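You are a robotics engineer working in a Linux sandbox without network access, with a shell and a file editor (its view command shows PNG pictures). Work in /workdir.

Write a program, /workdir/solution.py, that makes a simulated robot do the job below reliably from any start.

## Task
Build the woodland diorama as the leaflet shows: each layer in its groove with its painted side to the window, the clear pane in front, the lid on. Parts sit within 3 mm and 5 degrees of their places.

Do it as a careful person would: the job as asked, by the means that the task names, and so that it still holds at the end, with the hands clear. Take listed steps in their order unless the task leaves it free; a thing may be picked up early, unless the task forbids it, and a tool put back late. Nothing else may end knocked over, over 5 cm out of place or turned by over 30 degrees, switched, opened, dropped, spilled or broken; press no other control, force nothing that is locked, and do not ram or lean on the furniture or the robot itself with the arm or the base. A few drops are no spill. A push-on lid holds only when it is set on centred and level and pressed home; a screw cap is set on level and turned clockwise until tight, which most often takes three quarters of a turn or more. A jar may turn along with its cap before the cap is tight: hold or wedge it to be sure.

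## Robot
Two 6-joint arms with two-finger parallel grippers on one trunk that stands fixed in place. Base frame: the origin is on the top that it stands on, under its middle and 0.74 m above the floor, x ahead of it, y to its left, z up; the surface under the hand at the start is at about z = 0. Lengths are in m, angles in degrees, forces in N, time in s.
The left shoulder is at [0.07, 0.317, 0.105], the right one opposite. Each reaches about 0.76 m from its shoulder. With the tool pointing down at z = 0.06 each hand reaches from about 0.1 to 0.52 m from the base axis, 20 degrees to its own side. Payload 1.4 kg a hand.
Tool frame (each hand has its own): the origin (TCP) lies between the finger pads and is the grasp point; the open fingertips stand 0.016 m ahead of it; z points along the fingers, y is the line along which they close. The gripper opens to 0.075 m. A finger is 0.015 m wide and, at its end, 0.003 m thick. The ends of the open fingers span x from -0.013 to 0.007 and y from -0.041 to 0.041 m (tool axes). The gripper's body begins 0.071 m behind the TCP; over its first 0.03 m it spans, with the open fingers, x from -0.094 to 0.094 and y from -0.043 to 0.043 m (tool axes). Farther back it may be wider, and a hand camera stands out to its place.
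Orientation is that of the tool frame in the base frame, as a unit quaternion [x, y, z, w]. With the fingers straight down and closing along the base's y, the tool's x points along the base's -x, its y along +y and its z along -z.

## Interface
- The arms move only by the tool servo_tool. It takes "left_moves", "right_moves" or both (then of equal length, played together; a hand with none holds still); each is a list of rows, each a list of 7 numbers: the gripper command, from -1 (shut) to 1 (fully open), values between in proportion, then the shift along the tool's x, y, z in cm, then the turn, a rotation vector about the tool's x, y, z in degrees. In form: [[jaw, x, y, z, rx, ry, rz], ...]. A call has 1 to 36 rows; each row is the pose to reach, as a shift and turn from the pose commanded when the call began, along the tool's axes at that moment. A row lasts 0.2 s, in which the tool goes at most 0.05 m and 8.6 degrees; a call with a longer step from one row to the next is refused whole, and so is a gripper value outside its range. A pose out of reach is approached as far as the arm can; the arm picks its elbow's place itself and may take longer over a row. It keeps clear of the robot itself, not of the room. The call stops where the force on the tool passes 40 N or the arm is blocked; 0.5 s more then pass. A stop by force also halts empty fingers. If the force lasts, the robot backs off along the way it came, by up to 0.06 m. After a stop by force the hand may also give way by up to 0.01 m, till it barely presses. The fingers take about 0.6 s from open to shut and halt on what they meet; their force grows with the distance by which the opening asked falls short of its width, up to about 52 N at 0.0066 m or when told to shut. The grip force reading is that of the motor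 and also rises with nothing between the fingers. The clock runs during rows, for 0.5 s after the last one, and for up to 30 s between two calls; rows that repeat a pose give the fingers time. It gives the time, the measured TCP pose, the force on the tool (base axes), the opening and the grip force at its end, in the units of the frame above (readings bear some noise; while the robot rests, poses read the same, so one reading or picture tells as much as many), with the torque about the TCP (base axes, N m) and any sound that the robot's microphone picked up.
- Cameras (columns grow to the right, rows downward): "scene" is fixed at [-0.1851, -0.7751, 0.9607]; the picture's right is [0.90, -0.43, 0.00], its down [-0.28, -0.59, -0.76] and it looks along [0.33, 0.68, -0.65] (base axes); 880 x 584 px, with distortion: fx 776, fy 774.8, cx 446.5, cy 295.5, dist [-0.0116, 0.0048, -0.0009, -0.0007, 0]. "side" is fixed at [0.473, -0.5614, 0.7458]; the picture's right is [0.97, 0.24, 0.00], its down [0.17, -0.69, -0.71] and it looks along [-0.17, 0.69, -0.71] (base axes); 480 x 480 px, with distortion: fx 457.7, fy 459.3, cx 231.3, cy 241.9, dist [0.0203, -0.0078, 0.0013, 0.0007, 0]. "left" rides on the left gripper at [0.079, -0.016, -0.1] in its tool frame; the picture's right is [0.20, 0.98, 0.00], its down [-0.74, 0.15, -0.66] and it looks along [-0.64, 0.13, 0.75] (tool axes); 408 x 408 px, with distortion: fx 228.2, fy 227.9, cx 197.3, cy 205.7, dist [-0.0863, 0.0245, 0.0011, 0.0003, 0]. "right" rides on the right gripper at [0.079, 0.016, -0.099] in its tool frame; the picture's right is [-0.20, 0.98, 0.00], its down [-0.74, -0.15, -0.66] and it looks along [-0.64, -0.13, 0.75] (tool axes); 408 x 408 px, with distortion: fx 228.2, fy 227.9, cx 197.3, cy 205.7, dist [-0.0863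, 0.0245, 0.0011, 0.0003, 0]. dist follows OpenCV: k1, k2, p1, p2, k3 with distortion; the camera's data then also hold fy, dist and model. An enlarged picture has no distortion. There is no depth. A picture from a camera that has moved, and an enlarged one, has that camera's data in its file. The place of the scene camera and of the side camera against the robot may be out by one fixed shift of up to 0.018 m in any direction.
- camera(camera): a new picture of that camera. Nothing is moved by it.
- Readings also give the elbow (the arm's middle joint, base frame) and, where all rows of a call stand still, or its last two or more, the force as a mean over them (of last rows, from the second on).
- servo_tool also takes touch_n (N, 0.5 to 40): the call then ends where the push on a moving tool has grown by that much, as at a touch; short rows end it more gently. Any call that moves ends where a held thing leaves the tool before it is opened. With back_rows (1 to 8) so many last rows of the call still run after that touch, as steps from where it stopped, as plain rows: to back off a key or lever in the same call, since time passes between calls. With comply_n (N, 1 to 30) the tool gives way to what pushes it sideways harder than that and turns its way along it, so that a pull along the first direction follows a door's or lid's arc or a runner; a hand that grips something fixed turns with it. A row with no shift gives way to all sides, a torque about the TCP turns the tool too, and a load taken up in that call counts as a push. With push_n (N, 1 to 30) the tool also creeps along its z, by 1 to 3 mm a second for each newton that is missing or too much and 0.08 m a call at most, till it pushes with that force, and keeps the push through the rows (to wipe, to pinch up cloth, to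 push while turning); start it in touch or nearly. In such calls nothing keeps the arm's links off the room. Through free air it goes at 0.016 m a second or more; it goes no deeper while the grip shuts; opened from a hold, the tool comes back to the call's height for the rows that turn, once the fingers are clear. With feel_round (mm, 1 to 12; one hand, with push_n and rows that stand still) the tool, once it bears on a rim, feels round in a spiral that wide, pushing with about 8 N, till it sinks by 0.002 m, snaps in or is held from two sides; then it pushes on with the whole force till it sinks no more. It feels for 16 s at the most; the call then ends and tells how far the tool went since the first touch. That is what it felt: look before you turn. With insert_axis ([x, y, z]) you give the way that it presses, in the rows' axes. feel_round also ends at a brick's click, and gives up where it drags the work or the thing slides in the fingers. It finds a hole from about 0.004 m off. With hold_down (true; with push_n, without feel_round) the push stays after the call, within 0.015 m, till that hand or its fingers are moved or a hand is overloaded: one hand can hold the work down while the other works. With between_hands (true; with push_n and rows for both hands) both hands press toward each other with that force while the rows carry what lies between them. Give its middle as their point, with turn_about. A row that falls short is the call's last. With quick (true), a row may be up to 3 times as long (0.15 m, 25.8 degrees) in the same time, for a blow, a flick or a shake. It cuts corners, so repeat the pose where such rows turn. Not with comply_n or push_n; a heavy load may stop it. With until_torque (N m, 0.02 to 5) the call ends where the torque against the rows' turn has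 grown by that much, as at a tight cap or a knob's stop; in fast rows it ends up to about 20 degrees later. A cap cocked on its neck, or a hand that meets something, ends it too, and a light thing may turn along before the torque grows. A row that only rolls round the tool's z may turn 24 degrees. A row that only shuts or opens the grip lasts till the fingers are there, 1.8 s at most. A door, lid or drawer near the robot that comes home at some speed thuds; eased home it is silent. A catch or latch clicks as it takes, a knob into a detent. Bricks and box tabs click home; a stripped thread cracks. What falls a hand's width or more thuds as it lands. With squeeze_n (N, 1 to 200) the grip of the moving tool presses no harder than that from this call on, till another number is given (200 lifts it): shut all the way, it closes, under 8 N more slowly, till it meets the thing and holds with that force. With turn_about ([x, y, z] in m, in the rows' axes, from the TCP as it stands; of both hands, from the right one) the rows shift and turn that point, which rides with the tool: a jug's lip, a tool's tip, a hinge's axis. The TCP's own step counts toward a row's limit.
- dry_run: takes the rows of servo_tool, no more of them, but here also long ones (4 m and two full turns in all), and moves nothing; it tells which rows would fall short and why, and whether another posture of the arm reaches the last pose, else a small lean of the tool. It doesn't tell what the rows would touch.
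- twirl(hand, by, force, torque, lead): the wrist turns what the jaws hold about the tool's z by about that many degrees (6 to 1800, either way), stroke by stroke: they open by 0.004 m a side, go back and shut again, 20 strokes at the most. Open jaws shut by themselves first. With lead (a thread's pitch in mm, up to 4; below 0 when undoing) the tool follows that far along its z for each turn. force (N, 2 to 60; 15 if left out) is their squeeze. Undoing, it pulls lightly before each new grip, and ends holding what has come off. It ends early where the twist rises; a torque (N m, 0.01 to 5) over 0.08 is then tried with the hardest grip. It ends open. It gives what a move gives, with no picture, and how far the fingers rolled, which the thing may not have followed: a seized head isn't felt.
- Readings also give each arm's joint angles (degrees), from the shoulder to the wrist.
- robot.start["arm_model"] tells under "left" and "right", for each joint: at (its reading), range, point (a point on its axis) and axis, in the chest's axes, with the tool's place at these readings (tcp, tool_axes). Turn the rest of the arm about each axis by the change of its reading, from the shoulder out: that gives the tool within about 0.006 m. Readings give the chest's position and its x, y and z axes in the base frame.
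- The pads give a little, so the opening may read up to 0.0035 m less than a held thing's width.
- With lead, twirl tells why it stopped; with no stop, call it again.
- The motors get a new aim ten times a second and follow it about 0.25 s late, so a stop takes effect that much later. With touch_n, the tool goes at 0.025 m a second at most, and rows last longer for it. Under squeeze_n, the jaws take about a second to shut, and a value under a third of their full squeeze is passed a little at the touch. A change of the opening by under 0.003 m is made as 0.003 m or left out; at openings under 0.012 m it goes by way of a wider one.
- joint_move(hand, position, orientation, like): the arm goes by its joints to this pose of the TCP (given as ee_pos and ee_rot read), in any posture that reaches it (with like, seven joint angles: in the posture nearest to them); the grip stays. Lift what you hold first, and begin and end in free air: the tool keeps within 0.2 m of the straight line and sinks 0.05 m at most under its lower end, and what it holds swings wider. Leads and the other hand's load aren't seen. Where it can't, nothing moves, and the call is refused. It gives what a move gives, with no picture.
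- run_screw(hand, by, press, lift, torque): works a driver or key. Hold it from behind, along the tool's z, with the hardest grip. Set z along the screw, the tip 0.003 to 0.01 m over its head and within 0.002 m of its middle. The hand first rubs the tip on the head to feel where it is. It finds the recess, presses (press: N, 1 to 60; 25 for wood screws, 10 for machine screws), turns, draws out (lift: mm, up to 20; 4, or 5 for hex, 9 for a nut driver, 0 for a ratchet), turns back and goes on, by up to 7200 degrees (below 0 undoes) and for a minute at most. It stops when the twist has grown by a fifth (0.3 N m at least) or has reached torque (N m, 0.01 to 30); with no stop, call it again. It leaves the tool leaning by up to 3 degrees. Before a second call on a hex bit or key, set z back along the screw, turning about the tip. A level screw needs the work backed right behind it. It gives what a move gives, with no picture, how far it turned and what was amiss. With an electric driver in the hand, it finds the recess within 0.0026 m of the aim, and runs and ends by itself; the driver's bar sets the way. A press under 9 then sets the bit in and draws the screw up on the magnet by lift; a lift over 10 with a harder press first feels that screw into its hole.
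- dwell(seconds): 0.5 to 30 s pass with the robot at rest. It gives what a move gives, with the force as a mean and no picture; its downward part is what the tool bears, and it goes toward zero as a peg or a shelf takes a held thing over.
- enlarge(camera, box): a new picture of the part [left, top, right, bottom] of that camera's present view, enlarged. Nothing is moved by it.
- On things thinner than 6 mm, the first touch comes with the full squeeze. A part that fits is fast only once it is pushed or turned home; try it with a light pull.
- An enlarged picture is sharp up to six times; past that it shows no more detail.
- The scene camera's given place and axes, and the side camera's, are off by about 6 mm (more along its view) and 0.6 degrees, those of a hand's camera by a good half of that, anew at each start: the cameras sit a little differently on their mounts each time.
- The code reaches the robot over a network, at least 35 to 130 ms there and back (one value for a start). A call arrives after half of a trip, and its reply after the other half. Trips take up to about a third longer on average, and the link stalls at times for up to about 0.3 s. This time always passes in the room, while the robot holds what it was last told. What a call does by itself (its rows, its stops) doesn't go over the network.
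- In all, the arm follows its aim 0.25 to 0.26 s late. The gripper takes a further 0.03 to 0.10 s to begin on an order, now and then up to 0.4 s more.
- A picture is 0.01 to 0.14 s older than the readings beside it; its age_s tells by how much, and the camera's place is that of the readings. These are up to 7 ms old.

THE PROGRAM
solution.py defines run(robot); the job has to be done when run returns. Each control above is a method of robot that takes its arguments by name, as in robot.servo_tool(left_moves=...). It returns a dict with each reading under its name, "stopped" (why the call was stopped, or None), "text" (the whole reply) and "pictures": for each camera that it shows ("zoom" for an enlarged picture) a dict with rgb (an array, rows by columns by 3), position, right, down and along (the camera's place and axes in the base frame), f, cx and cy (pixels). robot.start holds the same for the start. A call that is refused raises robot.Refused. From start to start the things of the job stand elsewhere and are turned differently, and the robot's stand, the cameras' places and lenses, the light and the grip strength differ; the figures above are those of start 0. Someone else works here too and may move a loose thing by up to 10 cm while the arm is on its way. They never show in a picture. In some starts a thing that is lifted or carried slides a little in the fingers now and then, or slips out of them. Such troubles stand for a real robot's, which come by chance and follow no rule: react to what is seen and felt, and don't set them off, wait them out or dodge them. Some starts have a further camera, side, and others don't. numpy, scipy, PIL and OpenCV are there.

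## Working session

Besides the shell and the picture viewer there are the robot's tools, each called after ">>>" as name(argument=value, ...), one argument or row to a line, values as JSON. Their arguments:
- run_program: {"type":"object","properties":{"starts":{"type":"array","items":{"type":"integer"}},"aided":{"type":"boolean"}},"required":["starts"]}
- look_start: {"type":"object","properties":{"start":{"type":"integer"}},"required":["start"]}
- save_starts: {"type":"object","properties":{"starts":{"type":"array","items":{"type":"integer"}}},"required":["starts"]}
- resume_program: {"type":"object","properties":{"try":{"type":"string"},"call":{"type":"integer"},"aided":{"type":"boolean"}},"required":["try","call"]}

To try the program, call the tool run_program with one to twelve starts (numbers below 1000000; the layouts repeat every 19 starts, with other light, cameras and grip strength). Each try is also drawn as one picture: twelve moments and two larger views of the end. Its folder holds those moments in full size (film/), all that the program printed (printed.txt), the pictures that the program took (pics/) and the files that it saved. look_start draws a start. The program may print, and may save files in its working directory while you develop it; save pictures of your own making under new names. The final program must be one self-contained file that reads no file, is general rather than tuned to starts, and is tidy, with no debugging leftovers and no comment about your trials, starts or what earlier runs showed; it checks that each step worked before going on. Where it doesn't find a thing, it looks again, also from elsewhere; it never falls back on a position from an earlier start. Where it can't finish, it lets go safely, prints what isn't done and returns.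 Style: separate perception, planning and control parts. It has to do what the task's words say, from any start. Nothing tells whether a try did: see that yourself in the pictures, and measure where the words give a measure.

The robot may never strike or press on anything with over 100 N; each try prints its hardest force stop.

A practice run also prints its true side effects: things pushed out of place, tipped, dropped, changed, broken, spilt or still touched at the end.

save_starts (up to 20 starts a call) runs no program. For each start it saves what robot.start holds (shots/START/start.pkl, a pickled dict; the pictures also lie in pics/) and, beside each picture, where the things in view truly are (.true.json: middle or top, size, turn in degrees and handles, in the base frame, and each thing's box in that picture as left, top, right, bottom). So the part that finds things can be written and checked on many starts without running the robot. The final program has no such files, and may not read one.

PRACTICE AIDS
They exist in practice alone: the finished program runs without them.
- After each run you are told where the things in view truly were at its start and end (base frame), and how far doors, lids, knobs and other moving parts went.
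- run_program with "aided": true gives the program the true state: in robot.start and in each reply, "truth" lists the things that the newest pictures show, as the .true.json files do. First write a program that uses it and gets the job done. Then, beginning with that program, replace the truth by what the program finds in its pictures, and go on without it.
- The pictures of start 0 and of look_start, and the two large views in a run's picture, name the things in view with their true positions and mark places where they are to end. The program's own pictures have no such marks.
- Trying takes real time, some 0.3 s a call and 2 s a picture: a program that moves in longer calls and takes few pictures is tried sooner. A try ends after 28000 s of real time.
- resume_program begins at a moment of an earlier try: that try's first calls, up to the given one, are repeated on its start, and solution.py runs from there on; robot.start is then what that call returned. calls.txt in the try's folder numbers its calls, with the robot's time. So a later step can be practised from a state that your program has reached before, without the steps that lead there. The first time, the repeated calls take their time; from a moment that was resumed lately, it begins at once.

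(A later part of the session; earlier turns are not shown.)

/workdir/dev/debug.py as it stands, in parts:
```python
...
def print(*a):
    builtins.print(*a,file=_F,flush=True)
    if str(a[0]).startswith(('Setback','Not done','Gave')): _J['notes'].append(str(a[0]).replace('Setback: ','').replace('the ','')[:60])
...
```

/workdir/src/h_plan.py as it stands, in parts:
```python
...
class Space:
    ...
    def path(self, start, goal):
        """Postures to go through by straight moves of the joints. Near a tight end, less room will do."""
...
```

>>> run_program(
  starts=[299,300,301,302,303,304,305,306,307,346],
)

```text
start 299: the program ran to its end; ended at 494 s after 283 calls; force stops 0; side effects: none; picture: runs/051_start299/film.png
truly, at the start (base frame, m): diorama case middle [0.324, 0.108, 0.062], turned -63.0 degrees; blue sky layer middle [0.384, 0.378, 0.058], turned -88.0 degrees; purple mountain layer middle [0.249, 0.372, 0.058], turned -88.0 degrees; teal hill layer middle [0.239, -0.238, 0.058], turned -95.0 degrees; green fir layer middle [0.474, 0.382, 0.058], turned -88.0 degrees; yellow fence layer middle [0.339, 0.376, 0.058], turned -88.0 degrees; red toadstool layer middle [0.429, 0.38, 0.058], turned -88.0 degrees; black bough layer middle [0.294, 0.374, 0.058], turned -88.0 degrees; clear pane middle [0.197, -0.234, 0.058], turned -95.0 degrees; skylight lid middle [0.36, -0.25, 0.036], turned -95.0 degrees; lid board middle [0.318, -0.246, 0.014], turned -95.0 degrees; floral paper pad middle [0.63, -0.325, 0.006], turned -88.0 degrees; layer rack middle [0.362, 0.377, 0.014], turned -88.0 degrees; door lever middle [-0.111, 0.772, 0.281], turned to -0.0 degrees (shut 0.0, open 40.0); diorama leaflet middle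 [0.624, 0.04, 0.133], turned -93.0 degrees
truly, at the end (base frame, m): diorama case middle [0.324, 0.108, 0.062], turned -63.0 degrees; blue sky layer middle [0.386, 0.14, 0.072], turned -63.0 degrees; purple mountain layer middle [0.369, 0.131, 0.072], turned -63.0 degrees; teal hill layer middle [0.351, 0.121, 0.072], turned -63.0 degrees; green fir layer middle [0.333, 0.112, 0.072], turned -63.0 degrees; yellow fence layer middle [0.315, 0.104, 0.072], turned -63.0 degrees; red toadstool layer middle [0.297, 0.095, 0.072], turned -63.0 degrees; black bough layer middle [0.28, 0.085, 0.072], turned -63.0 degrees; clear pane middle [0.261, 0.077, 0.072], turned -63.0 degrees; skylight lid middle [0.323, 0.108, 0.125], turned -63.0 degrees; layer rack middle [0.354, 0.376, 0.014], turned -88.0 degrees; lid board middle [0.318, -0.246, 0.014], turned -95.0 degrees; floral paper pad middle [0.63, -0.325, 0.006], turned -88.0 degrees; ledger paper pad middle [0.63, 0.56, 0.006], turned -93.0 degrees
truly, parts that move: door lever turns from 0 (shut) to 40 (open) degrees: -0 at the start, -0 to -0 on the way, -0 at the end

start 300: the program ran to its end; ended at 556 s after 297 calls; force stops 0; side effects: none; picture: runs/051_start300/film.png
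truly, at the start (base frame, m): diorama case middle [0.245, 0.119, 0.062], turned -82.0 degrees; blue sky layer middle [0.351, 0.422, 0.058], turned -90.0 degrees; purple mountain layer middle [0.216, 0.422, 0.058], turned -90.0 degrees; teal hill layer middle [0.24, -0.196, 0.058], turned -116.0 degrees; green fir layer middle [0.441, 0.422, 0.058], turned -90.0 degrees; yellow fence layer middle [0.306, 0.422, 0.058], turned -90.0 degrees; red toadstool layer middle [0.396, 0.422, 0.058], turned -90.0 degrees; black bough layer middle [0.261, 0.422, 0.058], turned -90.0 degrees; clear pane middle [0.202, -0.178, 0.058], turned -116.0 degrees; skylight lid middle [0.35, -0.249, 0.036], turned -116.0 degrees; lid board middle [0.312, -0.231, 0.014], turned -116.0 degrees; layer rack middle [0.329, 0.422, 0.014], turned -90.0 degrees; floral paper pad middle [0.63, -0.325, 0.006], turned -88.0 degrees; door lever middle [-0.111, 0.772, 0.281], turned to -0.0 degrees (shut 0.0, open 40.0); diorama leaflet middle [0.619, 0.063, 0.133], turned -89.0 degrees
truly, at the end (base frame, m): diorama case middle [0.245, 0.119, 0.062], turned -82.0 degrees; blue sky layer middle [0.314, 0.129, 0.072], turned -82.0 degrees; purple mountain layer middle [0.294, 0.126, 0.072], turned -82.0 degrees; teal hill layer middle [0.274, 0.123, 0.072], turned -82.0 degrees; green fir layer middle [0.255, 0.121, 0.072], turned -82.0 degrees; yellow fence layer middle [0.235, 0.119, 0.072], turned -82.0 degrees; red toadstool layer middle [0.216, 0.115, 0.072], turned -82.0 degrees; black bough layer middle [0.195, 0.112, 0.072], turned -82.0 degrees; clear pane middle [0.176, 0.11, 0.072], turned -82.0 degrees; skylight lid middle [0.245, 0.119, 0.125], turned -82.0 degrees; layer rack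 middle [0.329, 0.422, 0.014], turned -90.0 degrees; lid board middle [0.312, -0.231, 0.014], turned -116.0 degrees; floral paper pad middle [0.63, -0.325, 0.006], turned -88.0 degrees; ledger paper pad middle [0.63, 0.56, 0.006], turned -93.0 degrees; diorama leaflet middle [0.619, 0.063, 0.133], turned -89.0 degrees
truly, parts that move: door lever turns from 0 (shut) to 40 (open) degrees: -0 at the start, -0 to -0 on the way, -0 at the end
Setback: the green layer caught on the rim.

start 301: the program ran to its end; ended at 538 s after 297 calls; force stops 0; side effects: none; picture: runs/051_start301/film.png
truly, at the start (base frame, m): diorama case middle [0.385, 0.128, 0.062], turned -99.0 degrees; blue sky layer middle [0.343, 0.41, 0.058], turned -81.0 degrees; purple mountain layer middle [0.21, 0.388, 0.058], turned -81.0 degrees; teal hill layer middle [0.278, -0.204, 0.058], turned -87.0 degrees; green fir layer middle [0.432, 0.424, 0.058], turned -81.0 degrees; yellow fence layer middle [0.299, 0.403, 0.058], turned -81.0 degrees; red toadstool layer middle [0.386, 0.427, 0.058], turned -81.0 degrees; black bough layer middle [0.254, 0.396, 0.058], turned -81.0 degrees; clear pane middle [0.236, -0.206, 0.058], turned -87.0 degrees; skylight lid middle [0.4, -0.197, 0.036], turned -87.0 degrees; lid board middle [0.358, -0.2, 0.014], turned -87.0 degrees; floral paper pad middle [0.63, -0.325, 0.006], turned -88.0 degrees; layer rack middle [0.321, 0.406, 0.014], turned -81.0 degrees; door lever middle [-0.111, 0.772, 0.281], turned to -0.0 degrees (shut 0.0, open 40.0); diorama leaflet middle [0.624, 0.049, 0.133], turned -88.0 degrees
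truly, at the end (base frame, m): diorama case middle [0.385, 0.128, 0.062], turned -99.0 degrees; blue sky layer middle [0.455, 0.118, 0.072], turned -99.0 degrees; purple mountain layer middle [0.434, 0.12, 0.072], turned -99.0 degrees; teal hill layer middle [0.415, 0.123, 0.072], turned -99.0 degrees; green fir layer middle [0.395, 0.127, 0.072], turned -99.0 degrees; yellow fence layer middle [0.376, 0.131, 0.072], turned -99.0 degrees; red toadstool layer middle [0.355, 0.132, 0.072], turned -99.0 degrees; black bough layer middle [0.335, 0.136, 0.072], turned -99.0 degrees; clear pane middle [0.316, 0.138, 0.072], turned -99.0 degrees; skylight lid middle [0.385, 0.129, 0.125], turned -99.0 degrees; layer rack middle [0.32, 0.406, 0.014], turned -81.0 degrees; lid board middle [0.358, -0.2, 0.014], turned -87.0 degrees; floral paper pad middle [0.63, -0.325, 0.006], turned -88.0 degrees; diorama leaflet middle [0.624, 0.049, 0.133], turned -88.0 degrees; ledger paper pad middle [0.63, 0.56, 0.006], turned -93.0 degrees
truly, parts that move: door lever turns from 0 (shut) to 40 (open) degrees: -0 at the start, -0 to -0 on the way, -0 at the end
Setback: the green layer caught on the rim.

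start 302: the program ran to its end; ended at 541 s after 308 calls; force stops 0; side effects: none; picture: runs/051_start302/film.png
truly, at the start (base frame, m): diorama case middle [0.235, -0.207, 0.062], turned -113.0 degrees; blue sky layer middle [0.333, 0.122, 0.058], turned -89.0 degrees; purple mountain layer middle [0.198, 0.12, 0.058], turned -89.0 degrees; teal hill layer middle [0.211, -0.445, 0.058], turned -104.0 degrees; green fir layer middle [0.423, 0.123, 0.058], turned -89.0 degrees; yellow fence layer middle [0.288, 0.121, 0.058], turned -89.0 degrees; red toadstool layer middle [0.378, 0.122, 0.058], turned -89.0 degrees; black bough layer middle [0.243, 0.12, 0.058], turned -89.0 degrees; clear pane middle [0.17, -0.435, 0.058], turned -104.0 degrees; skylight lid middle [0.329, -0.475, 0.036], turned -104.0 degrees; diorama leaflet middle [0.573, -0.164, 0.133], turned -88.0 degrees; ledger paper pad middle [0.58, 0.31, 0.006], turned -93.0 degrees; layer rack middle [0.311, 0.121, 0.014], turned -89.0 degrees; lid board middle [0.288, -0.465, 0.014], turned -104.0 degrees; floral paper pad middle [0.58, -0.575, 0.006], turned -88.0 degrees
truly, at the end (base frame, m): diorama case middle [0.235, -0.207, 0.062], turned -113.0 degrees; blue sky layer middle [0.3, -0.234, 0.072], turned -113.0 degrees; purple mountain layer middle [0.282, -0.227, 0.072], turned -113.0 degrees; teal hill layer middle [0.263, -0.217, 0.072], turned -113.0 degrees; green fir layer middle [0.245, -0.21, 0.072], turned -113.0 degrees; yellow fence layer middle [0.226, -0.203, 0.072], turned -113.0 degrees; red toadstool layer middle [0.208, -0.195, 0.072], turned -113.0 degrees; black bough layer middle [0.189, -0.187, 0.072], turned -113.0 degrees;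 clear pane middle [0.171, -0.18, 0.072], turned -113.0 degrees; skylight lid middle [0.235, -0.207, 0.125], turned -113.0 degrees; lid board middle [0.288, -0.465, 0.014], turned -104.0 degrees; layer rack middle [0.312, 0.122, 0.014], turned -89.0 degrees; diorama leaflet middle [0.573, -0.164, 0.133], turned -88.0 degrees; ledger paper pad middle [0.58, 0.31, 0.006], turned -93.0 degrees; floral paper pad middle [0.58, -0.575, 0.006], turned -88.0 degrees

start 303: the program ran to its end; ended at 548 s after 298 calls; force stops 0; side effects: none; picture: runs/051_start303/film.png
truly, at the start (base frame, m): diorama case middle [0.276, -0.21, 0.062], turned -79.0 degrees; blue sky layer middle [0.268, 0.081, 0.058], turned -102.0 degrees; purple mountain layer middle [0.136, 0.11, 0.058], turned -102.0 degrees; teal hill layer middle [0.208, -0.484, 0.058], turned -80.0 degrees; green fir layer middle [0.356, 0.062, 0.058], turned -102.0 degrees; yellow fence layer middle [0.224, 0.091, 0.058], turned -102.0 degrees; red toadstool layer middle [0.312, 0.071, 0.058], turned -102.0 degrees; black bough layer middle [0.18, 0.1, 0.058], turned -102.0 degrees; clear pane middle [0.166, -0.491, 0.058], turned -80.0 degrees; skylight lid middle [0.328, -0.463, 0.036], turned -80.0 degrees; diorama leaflet middle [0.559, -0.2, 0.133], turned -90.0 degrees; ledger paper pad middle [0.58, 0.31, 0.006], turned -93.0 degrees; lid board middle [0.287, -0.47, 0.014], turned -80.0 degrees; layer rack middle [0.246, 0.086, 0.014], turned -102.0 degrees; floral paper pad middle [0.58, -0.575, 0.006], turned -88.0 degrees
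truly, at the end (base frame, m): diorama case middle [0.276, -0.21, 0.062], turned -79.0 degrees; blue sky layer middle [0.345, -0.197, 0.072], turned -79.0 degrees; purple mountain layer middle [0.326, -0.2, 0.072], turned -79.0 degrees; teal hill layer middle [0.306, -0.204, 0.072], turned -79.0 degrees; green fir layer middle [0.286, -0.207, 0.072], turned -79.0 degrees; yellow fence layer middle [0.267, -0.211, 0.072], turned -79.0 degrees; red toadstool layer middle [0.247, -0.216, 0.072], turned -79.0 degrees; black bough layer middle [0.228, -0.22, 0.072], turned -79.0 degrees; clear pane middle [0.208, -0.224, 0.072], turned -79.0 degrees; skylight lid middle [0.276, -0.211, 0.125], turned -79.0 degrees; lid board middle [0.287, -0.47, 0.014], turned -80.0 degrees; diorama leaflet middle [0.559, -0.2, 0.133], turned -90.0 degrees; ledger paper pad middle [0.58, 0.31, 0.006], turned -93.0 degrees; layer rack middle [0.246, 0.086, 0.014], turned -102.0 degrees; floral paper pad middle [0.58, -0.575, 0.006], turned -88.0 degrees

start 304: the program ran to its end; ended at 482 s after 269 calls; force stops 0; side effects: none; picture: runs/051_start304/film.png
truly, at the start (base frame, m): diorama case middle [0.358, 0.141, 0.062], turned -93.0 degrees; blue sky layer middle [0.339, 0.395, 0.058], turned -103.0 degrees; purple mountain layer middle [0.207, 0.426, 0.058], turned -103.0 degrees; teal hill layer middle [0.258, -0.196, 0.058], turned -106.0 degrees; green fir layer middle [0.426, 0.375, 0.058], turned -103.0 degrees; yellow fence layer middle [0.295, 0.406, 0.058], turned -103.0 degrees; red toadstool layer middle [0.383, 0.385, 0.058], turned -103.0 degrees; black bough layer middle [0.251, 0.416, 0.058], turned -103.0 degrees; clear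 pane middle [0.218, -0.185, 0.058], turned -106.0 degrees; skylight lid middle [0.375, -0.229, 0.036], turned -106.0 degrees; lid board middle [0.335, -0.218, 0.014], turned -106.0 degrees; layer rack middle [0.317, 0.4, 0.014], turned -103.0 degrees; floral paper pad middle [0.63, -0.325, 0.006], turned -88.0 degrees; door lever middle [-0.111, 0.772, 0.281], turned to -0.0 degrees (shut 0.0, open 40.0); diorama leaflet middle [0.633, 0.05, 0.133], turned -90.0 degrees
truly, at the end (base frame, m): diorama case middle [0.358, 0.141, 0.062], turned -93.0 degrees; blue sky layer middle [0.429, 0.138, 0.072], turned -93.0 degrees; purple mountain layer middle [0.408, 0.139, 0.072], turned -93.0 degrees; teal hill layer middle [0.389, 0.14, 0.072], turned -93.0 degrees; green fir layer middle [0.368, 0.142, 0.072], turned -93.0 degrees; yellow fence layer middle [0.348, 0.142, 0.072], turned -93.0 degrees; red toadstool layer middle [0.328, 0.144, 0.072], turned -93.0 degrees; black bough layer middle [0.309, 0.144, 0.072], turned -93.0 degrees; clear pane middle [0.289, 0.145, 0.072], turned -93.0 degrees; skylight lid middle [0.358, 0.141, 0.125], turned -93.0 degrees; layer rack middle [0.318, 0.4, 0.014], turned -103.0 degrees; lid board middle [0.335, -0.218, 0.014], turned -106.0 degrees; floral paper pad middle [0.63, -0.325, 0.006], turned -88.0 degrees; ledger paper pad middle [0.63, 0.56, 0.006], turned -93.0 degrees; diorama leaflet middle [0.633, 0.05, 0.133], turned -90.0 degrees
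truly, parts that move: door lever turns from 0 (shut) to 40 (open) degrees: -0 at the start, -0 to -0 on the way, -0 at the end

start 305: the program ran to its end; ended at 653 s after 367 calls; force stops 0; side effects: none; picture: runs/051_start305/film.png
truly, at the start (base frame, m): diorama case middle [0.3, 0.125, 0.062], turned -66.0 degrees; blue sky layer middle [0.333, 0.415, 0.058], turned -97.0 degrees; purple mountain layer middle [0.199, 0.431, 0.058], turned -97.0 degrees; teal hill layer middle [0.269, -0.213, 0.058], turned -96.0 degrees; green fir layer middle [0.423, 0.404, 0.058], turned -97.0 degrees; yellow fence layer middle [0.289, 0.42, 0.058], turned -97.0 degrees; red toadstool layer middle [0.378, 0.409, 0.058], turned -97.0 degrees; black bough layer middle [0.244, 0.426, 0.058], turned -97.0 degrees; clear pane middle [0.228, -0.209, 0.058], turned -96.0 degrees; skylight lid middle [0.391, -0.226, 0.036], turned -96.0 degrees; lid board middle [0.349, -0.222, 0.014], turned -96.0 degrees; layer rack middle [0.311, 0.418, 0.014], turned -97.0 degrees; floral paper pad middle [0.63, -0.325, 0.006], turned -88.0 degrees; door lever middle [-0.111, 0.772, 0.281], turned to -0.0 degrees (shut 0.0, open 40.0); diorama leaflet middle [0.622, 0.05, 0.133], turned -89.0 degrees
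truly, at the end (base frame, m): diorama case middle [0.3, 0.125, 0.062], turned -66.0 degrees; blue sky layer middle [0.364, 0.154, 0.072], turned -66.0 degrees; purple mountain layer middle [0.346, 0.145, 0.072], turned -66.0 degrees; teal hill layer middle [0.327, 0.138, 0.072], turned -66.0 degrees; green fir layer middle [0.309, 0.128, 0.072], turned -66.0 degrees; yellow fence layer middle [0.291, 0.12, 0.072], turned -66.0 degrees; red toadstool layer middle [0.273, 0.113, 0.072], turned -66.0 degrees; black bough layer middle [0.255, 0.105, 0.072], turned -66.0 degrees; clear pane middle [0.236, 0.097, 0.072], turned -66.0 degrees; skylight lid middle [0.3, 0.125, 0.125], turned -67.0 degrees; layer rack middle [0.312, 0.417, 0.014], turned -97.0 degrees; lid board middle [0.349, -0.222, 0.014], turned -96.0 degrees; floral paper pad middle [0.63, -0.325, 0.006], turned -88.0 degrees; ledger paper pad middle [0.63, 0.56, 0.006], turned -93.0 degrees
truly, parts that move: door lever turns from 0 (shut) to 40 (open) degrees: -0 at the start, -0 to -0 on the way, -0 at the end

start 306: the program ran to its end; ended at 551 s after 293 calls; force stops 0; side effects: none; picture: runs/051_start306/film.png
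truly, at the start (base frame, m): diorama case middle [0.261, -0.261, 0.062], turned -119.0 degrees; blue sky layer middle [0.265, 0.12, 0.058], turned -87.0 degrees; purple mountain layer middle [0.13, 0.114, 0.058], turned -87.0 degrees; teal hill layer middle [0.151, -0.528, 0.058], turned -92.0 degrees; green fir layer middle [0.355, 0.125, 0.058], turned -87.0 degrees; yellow fence layer middle [0.22, 0.118, 0.058], turned -87.0 degrees; red toadstool layer middle [0.31, 0.122, 0.058], turned -87.0 degrees; black bough layer middle [0.175, 0.116, 0.058], turned -87.0 degrees; clear pane middle [0.109, -0.527, 0.058], turned -92.0 degrees; skylight lid middle [0.273, -0.533, 0.036], turned -92.0 degrees; diorama leaflet middle [0.519, -0.247, 0.133], turned -93.0 degrees; ledger paper pad middle [0.53, 0.26, 0.006], turned -93.0 degrees; layer rack middle [0.243, 0.119, 0.014], turned -87.0 degrees; lid board middle [0.231, -0.532, 0.014], turned -92.0 degrees; floral paper pad middle [0.53, -0.625, 0.006], turned -88.0 degrees
truly, at the end (base frame, m): diorama case middle [0.261, -0.261, 0.062], turned -119.0 degrees; blue sky layer middle [0.323, -0.295, 0.072], turned -119.0 degrees; purple mountain layer middle [0.304, -0.285, 0.072], turned -119.0 degrees; teal hill layer middle [0.287, -0.275, 0.072], turned -119.0 degrees; green fir layer middle [0.271, -0.265, 0.072], turned -119.0 degrees; yellow fence layer middle [0.252, -0.256, 0.072], turned -119.0 degrees; red toadstool layer middle [0.234, -0.247, 0.072], turned -119.0 degrees; black bough layer middle [0.218, -0.236, 0.072], turned -119.0 degrees; clear pane middle [0.2, -0.227, 0.072], turned -119.0 degrees; skylight lid middle [0.261, -0.261, 0.125], turned -119.0 degrees; diorama leaflet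 middle [0.519, -0.247, 0.133], turned -93.0 degrees; ledger paper pad middle [0.53, 0.26, 0.006], turned -93.0 degrees; lid board middle [0.231, -0.532, 0.014], turned -92.0 degrees; layer rack middle [0.243, 0.119, 0.014], turned -87.0 degrees; floral paper pad middle [0.53, -0.625, 0.006], turned -88.0 degrees

start 307: the program ran to its end; ended at 465 s after 263 calls; force stops 0; side effects: none; picture: runs/051_start307/film.png
truly, at the start (base frame, m): diorama case middle [0.274, 0.119, 0.062], turned -62.0 degrees; blue sky layer middle [0.36, 0.37, 0.058], turned -86.0 degrees; purple mountain layer middle [0.226, 0.361, 0.058], turned -86.0 degrees; teal hill layer middle [0.258, -0.228, 0.058], turned -79.0 degrees; green fir layer middle [0.45, 0.376, 0.058], turned -86.0 degrees; yellow fence layer middle [0.315, 0.367, 0.058], turned -86.0 degrees; red toadstool layer middle [0.405, 0.373, 0.058], turned -86.0 degrees; black bough layer middle [0.27, 0.364, 0.058], turned -86.0 degrees; clear pane middle [0.217, -0.236, 0.058], turned -79.0 degrees; skylight lid middle [0.378, -0.205, 0.036], turned -79.0 degrees; lid board middle [0.337, -0.213, 0.014], turned -79.0 degrees; layer rack middle [0.338, 0.368, 0.014], turned -86.0 degrees; floral paper pad middle [0.63, -0.325, 0.006], turned -88.0 degrees; door lever middle [-0.111, 0.772, 0.281], turned to -0.0 degrees (shut 0.0, open 40.0)
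truly, at the end (base frame, m): diorama case middle [0.274, 0.119, 0.062], turned -62.0 degrees; blue sky layer middle [0.336, 0.152, 0.072], turned -62.0 degrees; purple mountain layer middle [0.318, 0.144, 0.072], turned -62.0 degrees; teal hill layer middle [0.3, 0.133, 0.072], turned -62.0 degrees; green fir layer middle [0.283, 0.124, 0.072], turned -62.0 degrees; yellow fence layer middle [0.265, 0.114, 0.072], turned -61.0 degrees; red toadstool layer middle [0.248, 0.104, 0.072], turned -62.0 degrees; black bough layer middle [0.23, 0.095, 0.072], turned -62.0 degrees; clear pane middle [0.212, 0.086, 0.072], turned -62.0 degrees; skylight lid middle [0.274, 0.119, 0.125], turned -62.0 degrees; layer rack middle [0.338, 0.368, 0.014], turned -86.0 degrees; lid board middle [0.337, -0.213, 0.014], turned -79.0 degrees; diorama leaflet middle [0.618, 0.158, 0.133], turned -93.0 degrees; floral paper pad middle [0.63, -0.325, 0.006], turned -88.0 degrees; ledger paper pad middle [0.63, 0.56, 0.006], turned -93.0 degrees
truly, parts that move: door lever turns from 0 (shut) to 40 (open) degrees: -0 at the start, -0 to -0 on the way, -0 at the end

start 346: the program ran to its end; ended at 873 s after 399 calls; force stops 0; side effects: none; picture: runs/051_start346/film.png
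truly, at the start (base frame, m): diorama case middle [0.396, -0.097, 0.082], turned 99.0 degrees; blue sky layer middle [0.304, 0.103, 0.058], turned -105.0 degrees; purple mountain layer middle [0.174, 0.138, 0.058], turned -105.0 degrees; teal hill layer middle [0.226, -0.435, 0.058], turned -87.0 degrees; green fir layer middle [0.392, 0.081, 0.058], turned -105.0 degrees; yellow fence layer middle [0.261, 0.115, 0.058], turned -105.0 degrees; red toadstool layer middle [0.348, 0.092, 0.058], turned -105.0 degrees; black bough layer middle [0.217, 0.126, 0.058], turned -105.0 degrees; clear pane middle [0.184, -0.437, 0.058], turned -87.0 degrees; skylight lid middle [0.348, -0.429, 0.036], turned -87.0 degrees; lid board middle [0.306, -0.431, 0.014], turned -87.0 degrees; ledger paper pad middle [0.58, 0.31, 0.006], turned -93.0 degrees; layer rack middle [0.283, 0.109, 0.014], turned -105.0 degrees; floral paper pad middle [0.58, -0.575, 0.006], turned -88.0 degrees
truly, at the end (base frame, m): diorama case middle [0.291, -0.149, 0.062], turned -93.0 degrees; blue sky layer middle [0.361, -0.154, 0.072], turned -93.0 degrees; purple mountain layer middle [0.341, -0.153, 0.072], turned -93.0 degrees; teal hill layer middle [0.321, -0.152, 0.072], turned -93.0 degrees; green fir layer middle [0.301, -0.149, 0.072], turned -93.0 degrees; yellow fence layer middle [0.28, -0.149, 0.072], turned -93.0 degrees; red toadstool layer middle [0.261, -0.147, 0.072], turned -93.0 degrees; black bough layer middle [0.241, -0.147, 0.072], turned -93.0 degrees; clear pane middle [0.221, -0.146, 0.072], turned -93.0 degrees; skylight lid middle [0.291, -0.15, 0.125], turned -93.0 degrees; lid board middle [0.306, -0.431, 0.014], turned -87.0 degrees; diorama leaflet middle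 [0.604, -0.22, 0.133], turned -90.0 degrees; ledger paper pad middle [0.58, 0.31, 0.006], turned -93.0 degrees; layer rack middle [0.283, 0.109, 0.014], turned -105.0 degrees; floral paper pad middle [0.58, -0.575, 0.006], turned -88.0 degrees
Setback: stopped in row 6 (right hand): the held thing left the tool; the commanded pose is now the measured one.
```

```bash
cd /workdir && ls runs/051_start346; cat > /tmp/chk.py <<'E'
import numpy as np
D={
299:(-63,[324,108],[[386,140],[369,131],[351,121],[333,112],[315,104],[297,95],[280,85],[261,77],[323,108]]),
300:(-82,[245,119],[[314,129],[294,126],[274,123],[255,121],[235,119],[216,115],[195,112],[176,110],[245,119]]),
301:(-99,[385,128],[[455,118],[434,120],[415,123],[395,127],[376,131],[355,132],[335,136],[316,138],[385,129]]),
302:(-113,[235,-207],[[300,-234],[282,-227],[263,-217],[245,-210],[226,-203],[208,-195],[189,-187],[171,-180],[235,-207]]),
303:(-79,[276,-210],[[345,-197],[326,-200],[306,-204],[286,-207],[267,-211],[247,-216],[228,-220],[208,-224],[276,-211]]),
304:(-93,[358,141],[[429,138],[408,139],[389,140],[368,142],[348,142],[328,144],[309,144],[289,145],[358,141]]),
305:(-66,[300,125],[[364,154],[346,145],[327,138],[309,128],[291,120],[273,113],[255,105],[236,97],[300,125]]),
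306:(-119,[261,-261],[[323,-295],[304,-285],[287,-275],[271,-265],[252,-256],[234,-247],[218,-236],[200,-227],[261,-261]]),
307:(-62,[274,119],[[336,152],[318,144],[300,133],[283,124],[265,114],[248,104],[230,95],[212,86],[274,119]]),
346:(-93,[291,-149],[[361,-154],[341,-153],[321,-152],[301,-149],[280,-149],[261,-147],[241,-147],[221,-146],[291,-150]]),
}
want=np.array([[0,y] for y in (70,50,30,10,-10,-30,-50,-70,0)])
for s,(a,c,p) in D.items():
    a=np.radians(a);R=np.array([[np.cos(a),-np.sin(a)],[np.sin(a),np.cos(a)]])
    e=np.linalg.norm((np.array(p)-c)@R-want,axis=1);print(s,e.round(1),e.max().round(1))
E
python /tmp/chk.py; grep -n -i -E "thud|left the tool" runs/051_*/calls.txt | cut -c1-200 | head; cmp solution.py old/solution_051_final.py && echo same
```

```text
calls.txt
film
film.png
pics
printed.txt
solution.py
299 [0.4 0.5 0.7 0.5 0.5 0.7 0.6 1.  1. ] 1.0
300 [0.4 0.5 0.7 0.6 1.4 0.7 0.5 0.8 0. ] 1.4
301 [1.3 0.4 0.5 0.6 1.7 0.8 0.6 1.  1. ] 1.7
302 [0.7 1.1 1.8 1.2 0.2 0.7 0.5 0.6 0. ] 1.8
303 [0.5 1.  0.6 1.1 1.2 0.5 1.2 1.  1. ] 1.2
304 [1.3 0.6 1.2 1.5 0.5 1.4 1.  1.  0. ] 1.5
305 [0.5 0.5 0.9 1.1 0.9 0.5 0.8 0.5 0. ] 1.1
306 [0.8 0.8 0.6 1.5 0.3 0.9 1.1 0.2 0. ] 1.5
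307 [0.2 1.5 0.5 0.3 0.3 1.  0.5 0.2 0. ] 1.5
346 [1.3 1.4 1.4 0.5 1.1 0.4 0.6 0.7 1. ] 1.4
same
```

View /workdir/runs/051_start346/film.png

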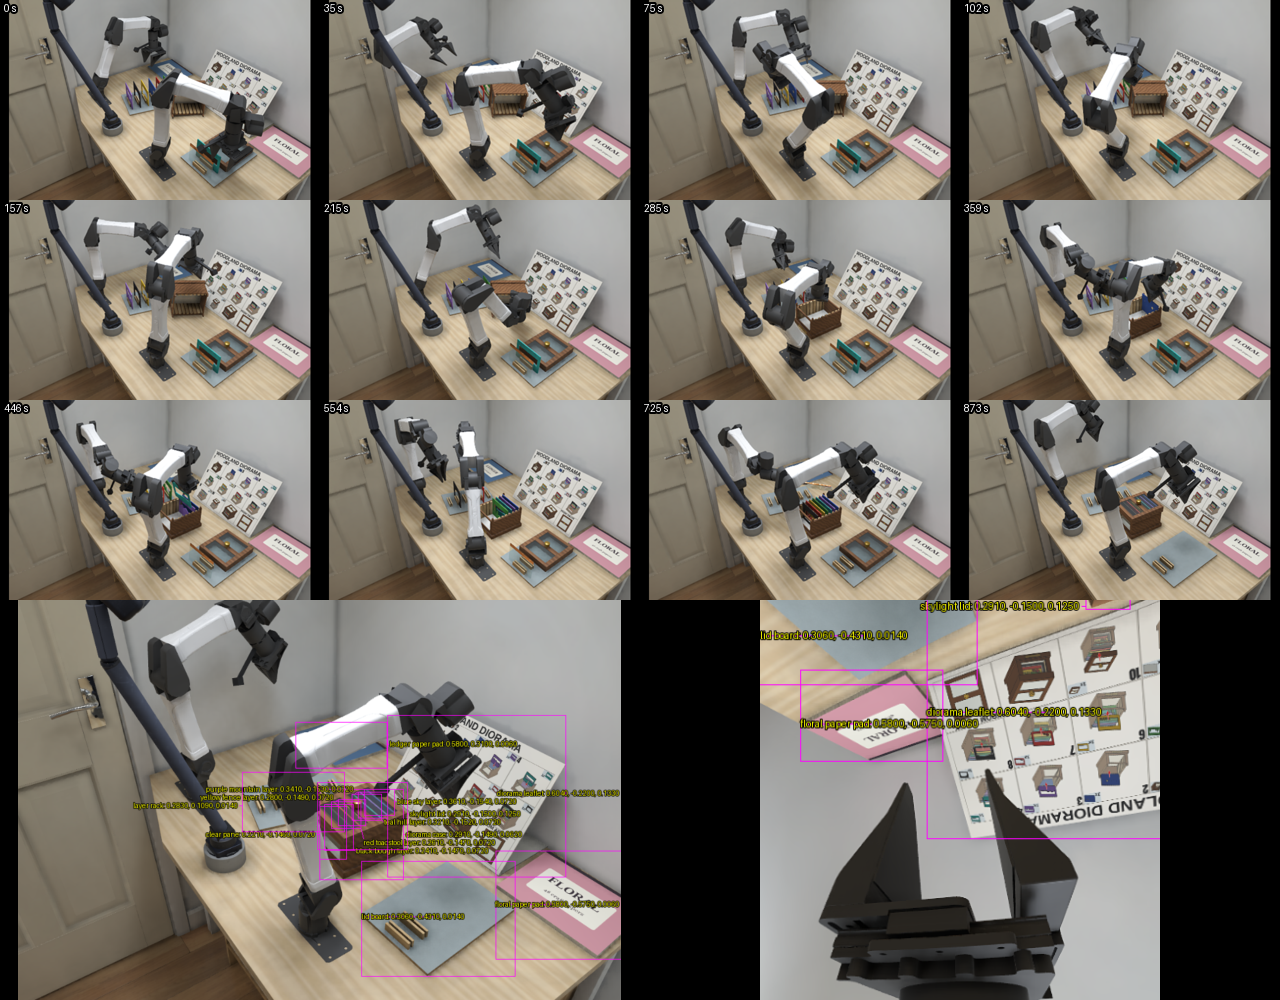

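View /workdir/runs/051_start299/film.png

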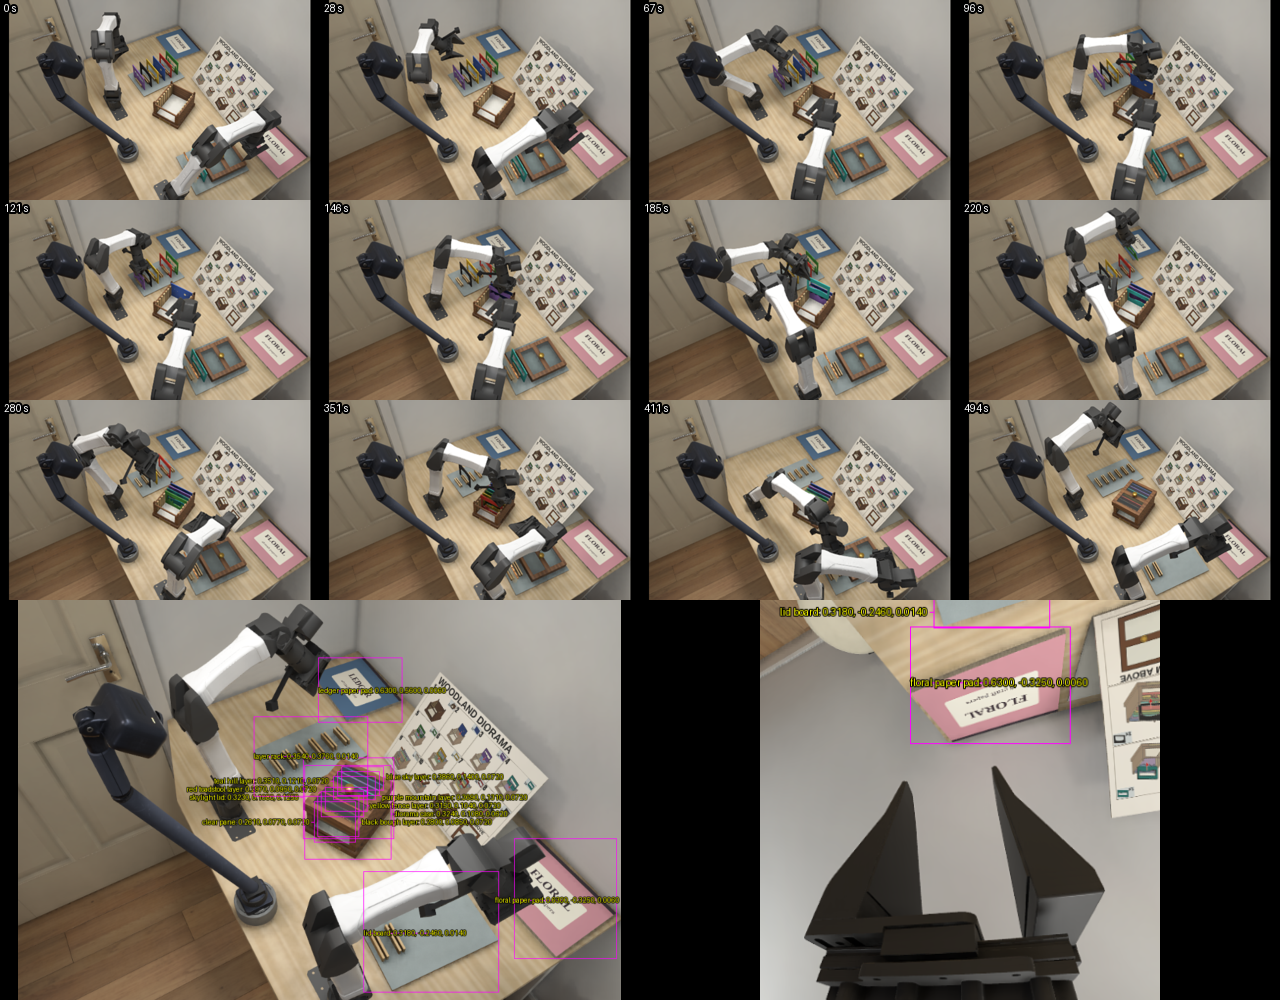

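```bash
cd /workdir; cut -c1-170 runs/051_start346/calls.txt | sed -n 15,110p; ls runs/051_start346/pics | sed -n 1,80p | tr '\n' ' '
```

```text
15 68.2 s camera
16 74.8 s servo_tool
17 74.9 s camera
18 83.8 s servo_tool
19 85.2 s servo_tool
20 88.9 s servo_tool
21 90.3 s servo_tool
22 94.4 s servo_tool
23 94.5 s enlarge
24 101.6 s servo_tool
25 101.7 s enlarge
26 104.1 s enlarge
27 110.3 s enlarge
28 130.2 s servo_tool
29 130.3 s enlarge
30 137.0 s servo_tool
31 137.1 s enlarge
32 138.7 s enlarge
33 140.4 s enlarge
34 157.1 s enlarge
35 157.4 s enlarge
36 160.7 s servo_tool
37 160.8 s camera
38 164.6 s servo_tool
39 164.7 s camera
40 165.1 s camera
41 169.1 s servo_tool
42 169.2 s camera
43 169.6 s enlarge
44 169.8 s enlarge
45 170.0 s enlarge
46 170.2 s enlarge
47 187.1 s servo_tool
48 194.9 s servo_tool
49 195.0 s enlarge
50 195.2 s enlarge
51 195.3 s enlarge
52 195.4 s enlarge
53 203.0 s servo_tool
54 204.4 s servo_tool
55 209.1 s servo_tool
56 209.2 s enlarge
57 209.6 s enlarge
58 211.7 s servo_tool
59 211.8 s enlarge
60 212.0 s enlarge
61 213.5 s servo_tool
62 214.7 s servo_tool
63 215.9 s servo_tool
64 219.3 s servo_tool
65 220.5 s servo_tool
66 222.0 s servo_tool
67 227.1 s servo_tool
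68 227.2 s enlarge
69 227.5 s enlarge
70 227.7 s enlarge
71 232.1 s servo_tool
72 240.4 s servo_tool
73 241.2 s servo_tool
74 246.4 s servo_tool
75 247.6 s servo_tool
76 249.8 s servo_tool
77 253.1 s servo_tool
78 254.3 s servo_tool
79 255.7 s servo_tool
80 256.7 s servo_tool
81 262.0 s servo_tool
82 262.1 s enlarge
83 269.6 s servo_tool
84 269.7 s enlarge
85 270.2 s enlarge
86 270.5 s enlarge
87 285.0 s servo_tool
88 285.1 s enlarge
89 288.1 s servo_tool
90 288.2 s enlarge
91 288.6 s enlarge
92 288.8 s enlarge
93 304.5 s enlarge
94 304.8 s enlarge
95 310.6 s servo_tool
96 310.8 s enlarge
97 310.9 s enlarge
98 311.0 s enlarge
99 311.1 s enlarge
100 319.8 s servo_tool
101 321.2 s servo_tool
102 326.5 s servo_tool
103 326.6 s enlarge
104 329.1 s servo_tool
105 329.2 s enlarge
106 330.7 s servo_tool
107 331.9 s servo_tool
108 333.1 s servo_tool
109 334.4 s servo_tool
110 337.2 s servo_tool
000_left.json 000_left.png 000_right.json 000_right.png 000_scene.json 000_scene.png 000_side.json 000_side.png 004_scene.json 004_scene.png 005_side.json 005_side.png 009_left.json 009_left.png 013_right.json 013_right.png 016_left.json 016_left.png 019_right.json 019_right.png 022_left.json 022_left.png 025_right.json 025_right.png 034_zoom.json 034_zoom.png 037_zoom.json 037_zoom.png 038_zoom.json 038_zoom.png 039_zoom.json 039_zoom.png 043_zoom.json 043_zoom.png 045_zoom.json 045_zoom.png 046_zoom.json 046_zoom.png 048_zoom.json 048_zoom.png 049_zoom.json 049_zoom.png 051_zoom.json 051_zoom.png 053_left.json 053_left.png 055_left.json 055_left.png 056_right.json 056_right.png 059_right.json 059_right.png 060_zoom.json 060_zoom.png 061_zoom.json 061_zoom.png 062_zoom.json 062_zoom.png 063_zoom.json 063_zoom.png 067_zoom.json 067_zoom.png 068_zoom.json 068_zoom.png 069_zoom.json 069_zoom.png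 070_zoom.json 070_zoom.png 075_zoom.json 075_zoom.png 076_zoom.json 076_zoom.png 078_zoom.json 078_zoom.png 079_zoom.json 079_zoom.png 089_zoom.json 089_zoom.png 090_zoom.json 090_zoom.png 
```

```bash
cd /workdir && awk '{d=$2-p; p=$2; if($4=="camera"||d>14) printf "%s %s %s d=%.0f; ", $1,$2,$4,d}' runs/051_start346/calls.txt; echo; ls runs/051_start346/pics | grep -v zoom | grep png | tr '\n' ' '
```

```text
1 15.5 servo_tool d=16; 3 19.3 camera d=0; 4 26.0 camera d=7; 6 35.4 camera d=0; 9 48.0 camera d=0; 11 56.0 camera d=0; 13 62.4 camera d=0; 15 68.2 camera d=0; 17 74.9 camera d=0; 28 130.2 servo_tool d=20; 34 157.1 enlarge d=17; 37 160.8 camera d=0; 39 164.7 camera d=0; 40 165.1 camera d=0; 42 169.2 camera d=0; 47 187.1 servo_tool d=17; 87 285.0 servo_tool d=14; 93 304.5 enlarge d=16; 
000_left.png 000_right.png 000_scene.png 000_side.png 004_scene.png 005_side.png 009_left.png 013_right.png 016_left.png 019_right.png 022_left.png 025_right.png 053_left.png 055_left.png 056_right.png 059_right.png 
```

```bash
cd /workdir && awk '{d=$2-p; p=$2; if($4=="servo_tool") printf " %s:S%.0f", $1,d; else printf "%s", ($4=="enlarge"?"e":"C")}' runs/051_start346/calls.txt | fold -w 200; echo; python - <<'E'
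import glob,cv2,numpy as np,os
fs=sorted(glob.glob('runs/051_start346/pics/*_zoom.png'))
print(len(fs))
def sheet(fs,out,cols=10,s=150):
    ims=[]
    for f in fs:
        im=cv2.resize(cv2.imread(f),(s,s),interpolation=cv2.INTER_AREA); cv2.putText(im,os.path.basename(f)[:3],(2,12),0,0.45,(0,255,255),1); ims.append(im)
    while len(ims)%cols: ims.append(np.zeros((s,s,3),np.uint8))
    cv2.imwrite(out,np.vstack([np.hstack(ims[i:i+cols]) for i in range(0,len(ims),cols)]))
sheet(fs[:40],'dev/v/a.png',8,190)
E
```

```text
 1:S16 2:S4CC 5:S9C 7:S12 8:S1C 10:S8C 12:S6C 14:S6C 16:S7C 18:S9 19:S1 20:S4 21:S1 22:S4e 24:S7eee 28:S20e 30:S7eeeee 36:S3C 38:S4CC 41:S4Ceeee 47:S17 48:S8eeee 53:S8 54:S1 55:S5ee 58:S2ee 61:S2 62:S
1 63:S1 64:S3 65:S1 66:S2 67:S5eee 71:S4 72:S8 73:S1 74:S5 75:S1 76:S2 77:S3 78:S1 79:S1 80:S1 81:S5e 83:S8eee 87:S14e 89:S3eeeee 95:S6eeee 100:S9 101:S1 102:S5e 104:S2e 106:S2 107:S1 108:S1 109:S1 11
0:S3e 112:S3 113:S3 114:S2ee 117:S3ee 120:S2 121:S2ee 124:S4 125:S1 126:S2ee 129:S6 130:S1 131:S3e 133:S2e 135:S1 136:S1 137:S1 138:S3e 140:S3 141:S2 142:S3 143:S4ee 146:S3ee 149:S3ee 152:S5 153:S1 15
4:S2ee 157:S7 158:S1 159:S7e 161:S3e 163:S2 164:S3e 166:S2 167:S4 168:S4ee 171:S4ee 174:S2 175:S2ee 178:S5 179:S1 180:S2ee 183:S7 184:S1 185:S4e 187:S3e 189:S1 190:S1 191:S1 192:S1 193:S1 194:S3e 196:
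S3 197:S4 198:S3ee 201:S4ee 204:S2 205:S1 206:S2ee 209:S5 210:S1 211:S2ee 214:S6 215:S1 216:S4e 218:S2e 220:S2 221:S1 222:S3e 224:S3 225:S12 226:S1 227:S3 228:S3ee 231:S3ee 234:S2 235:S2ee 238:S5 239:
S1 240:S2ee 243:S5 244:S1 245:S4e 247:S2e 249:S2 250:S1 251:S1 252:S3e 254:S2 255:S4 256:S4ee 259:S4ee 262:S2 263:S1 264:S2ee 267:S5 268:S1 269:S2ee 272:S3 273:S3e 275:S2e 277:S2 278:S3e 280:S2 281:S5
 282:S4ee 285:S4ee 288:S2 289:S1 290:S1 291:S2ee 294:S5 295:S1 296:S2ee 299:S5 300:S1 301:S6e 303:S3e 305:S1 306:S1 307:S3e 309:S2 310:S2 311:S4 312:S4 313:S6eee 317:S3ee 320:S2 321:S1 322:S1 323:S2 3
24:S4 325:S5 326:S4 327:S3ee 330:S4ee 333:S2 334:S2ee 337:S4 338:S1 339:S2ee 342:S5 343:S1 344:S3e 346:S2e 348:S1 349:S3 350:S2 351:S2 352:S1 353:S4 354:S1 355:S7e 357:S5eee 361:S10e 363:S6eeeee 369:S
5 370:S1 371:S6e 373:S2e 375:S1 376:S1 377:S3 378:S2 379:S4eee 383:S3eee 387:S2 388:S1 389:S2eee 393:S3 394:S1 395:S2ee 398:S5 399:S3
157
```

View /workdir/dev/v/a.png

```text
The path /workdir/dev/v/a.png does not exist. Please provide a valid path.
```

```bash
cd /workdir && mkdir -p v && python - <<'E'
import glob,cv2,numpy as np,os
fs=sorted(glob.glob('runs/051_start346/pics/*_zoom.png'))
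ims=[];s=250;cols=6
for f in fs[-24:]:
    im=cv2.resize(cv2.imread(f),(s,s),interpolation=cv2.INTER_AREA); cv2.putText(im,os.path.basename(f)[:3],(2,14),0,0.5,(0,255,255),1); ims.append(im)
print(cv2.imwrite('v/a.png',np.vstack([np.hstack(ims[i:i+cols]) for i in range(0,len(ims),cols)])))
E
```

```text
True
```

View /workdir/v/a.png

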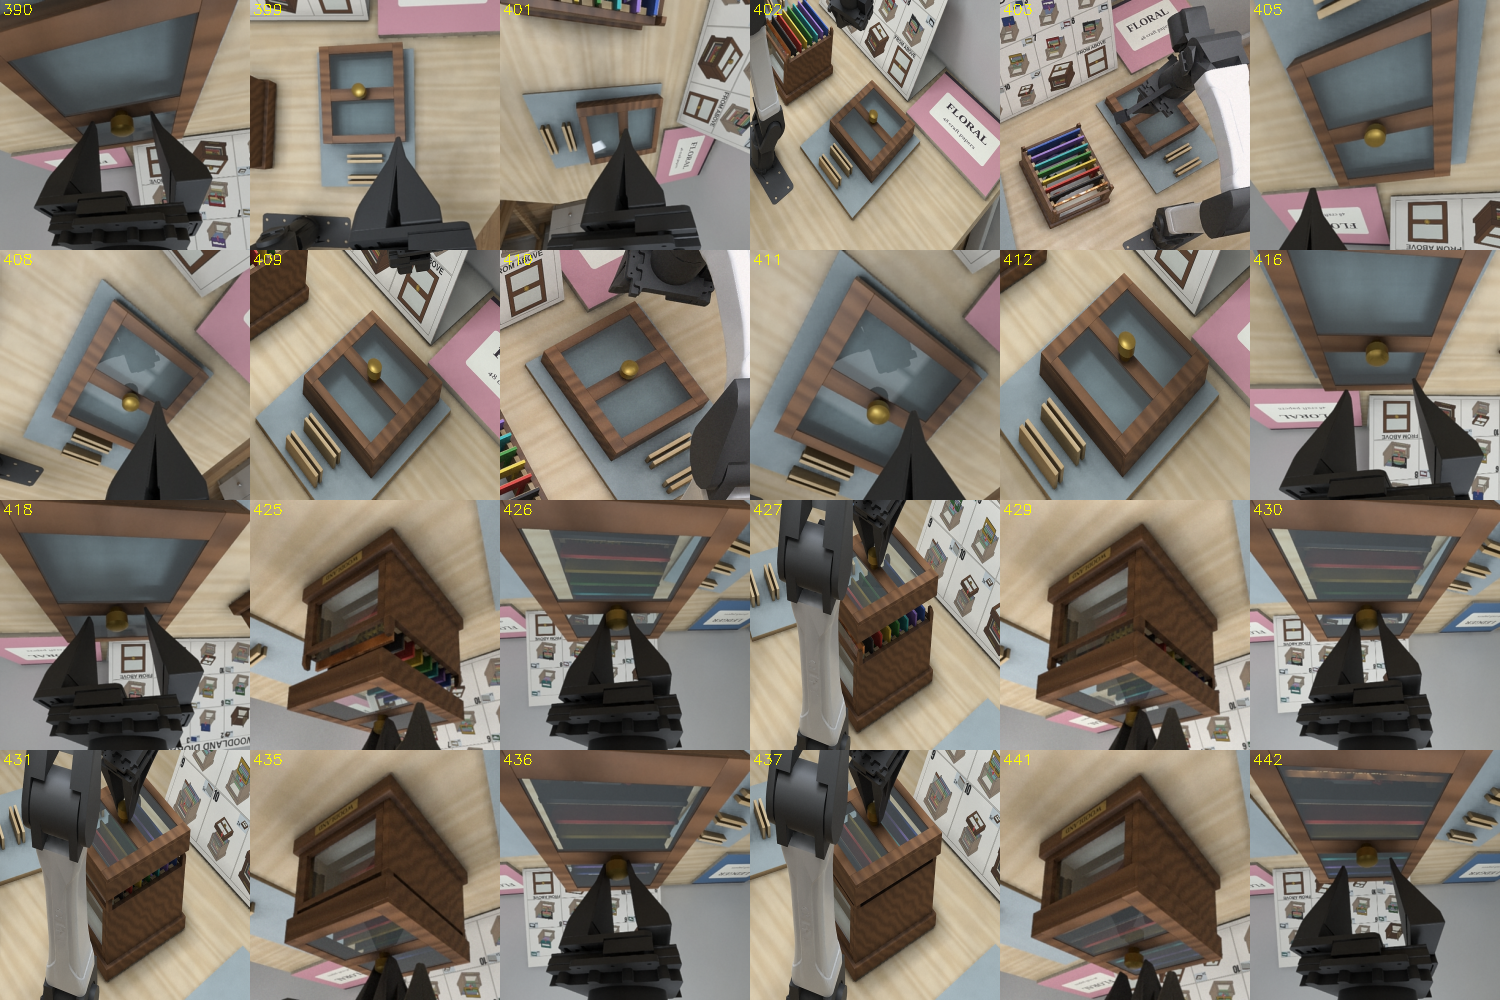

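```bash
cd /workdir && cmp solution.py runs/051_start346/solution.py && echo "solution.py is the file of the last ten tries"
```

```text
solution.py is the file of the last ten tries
```

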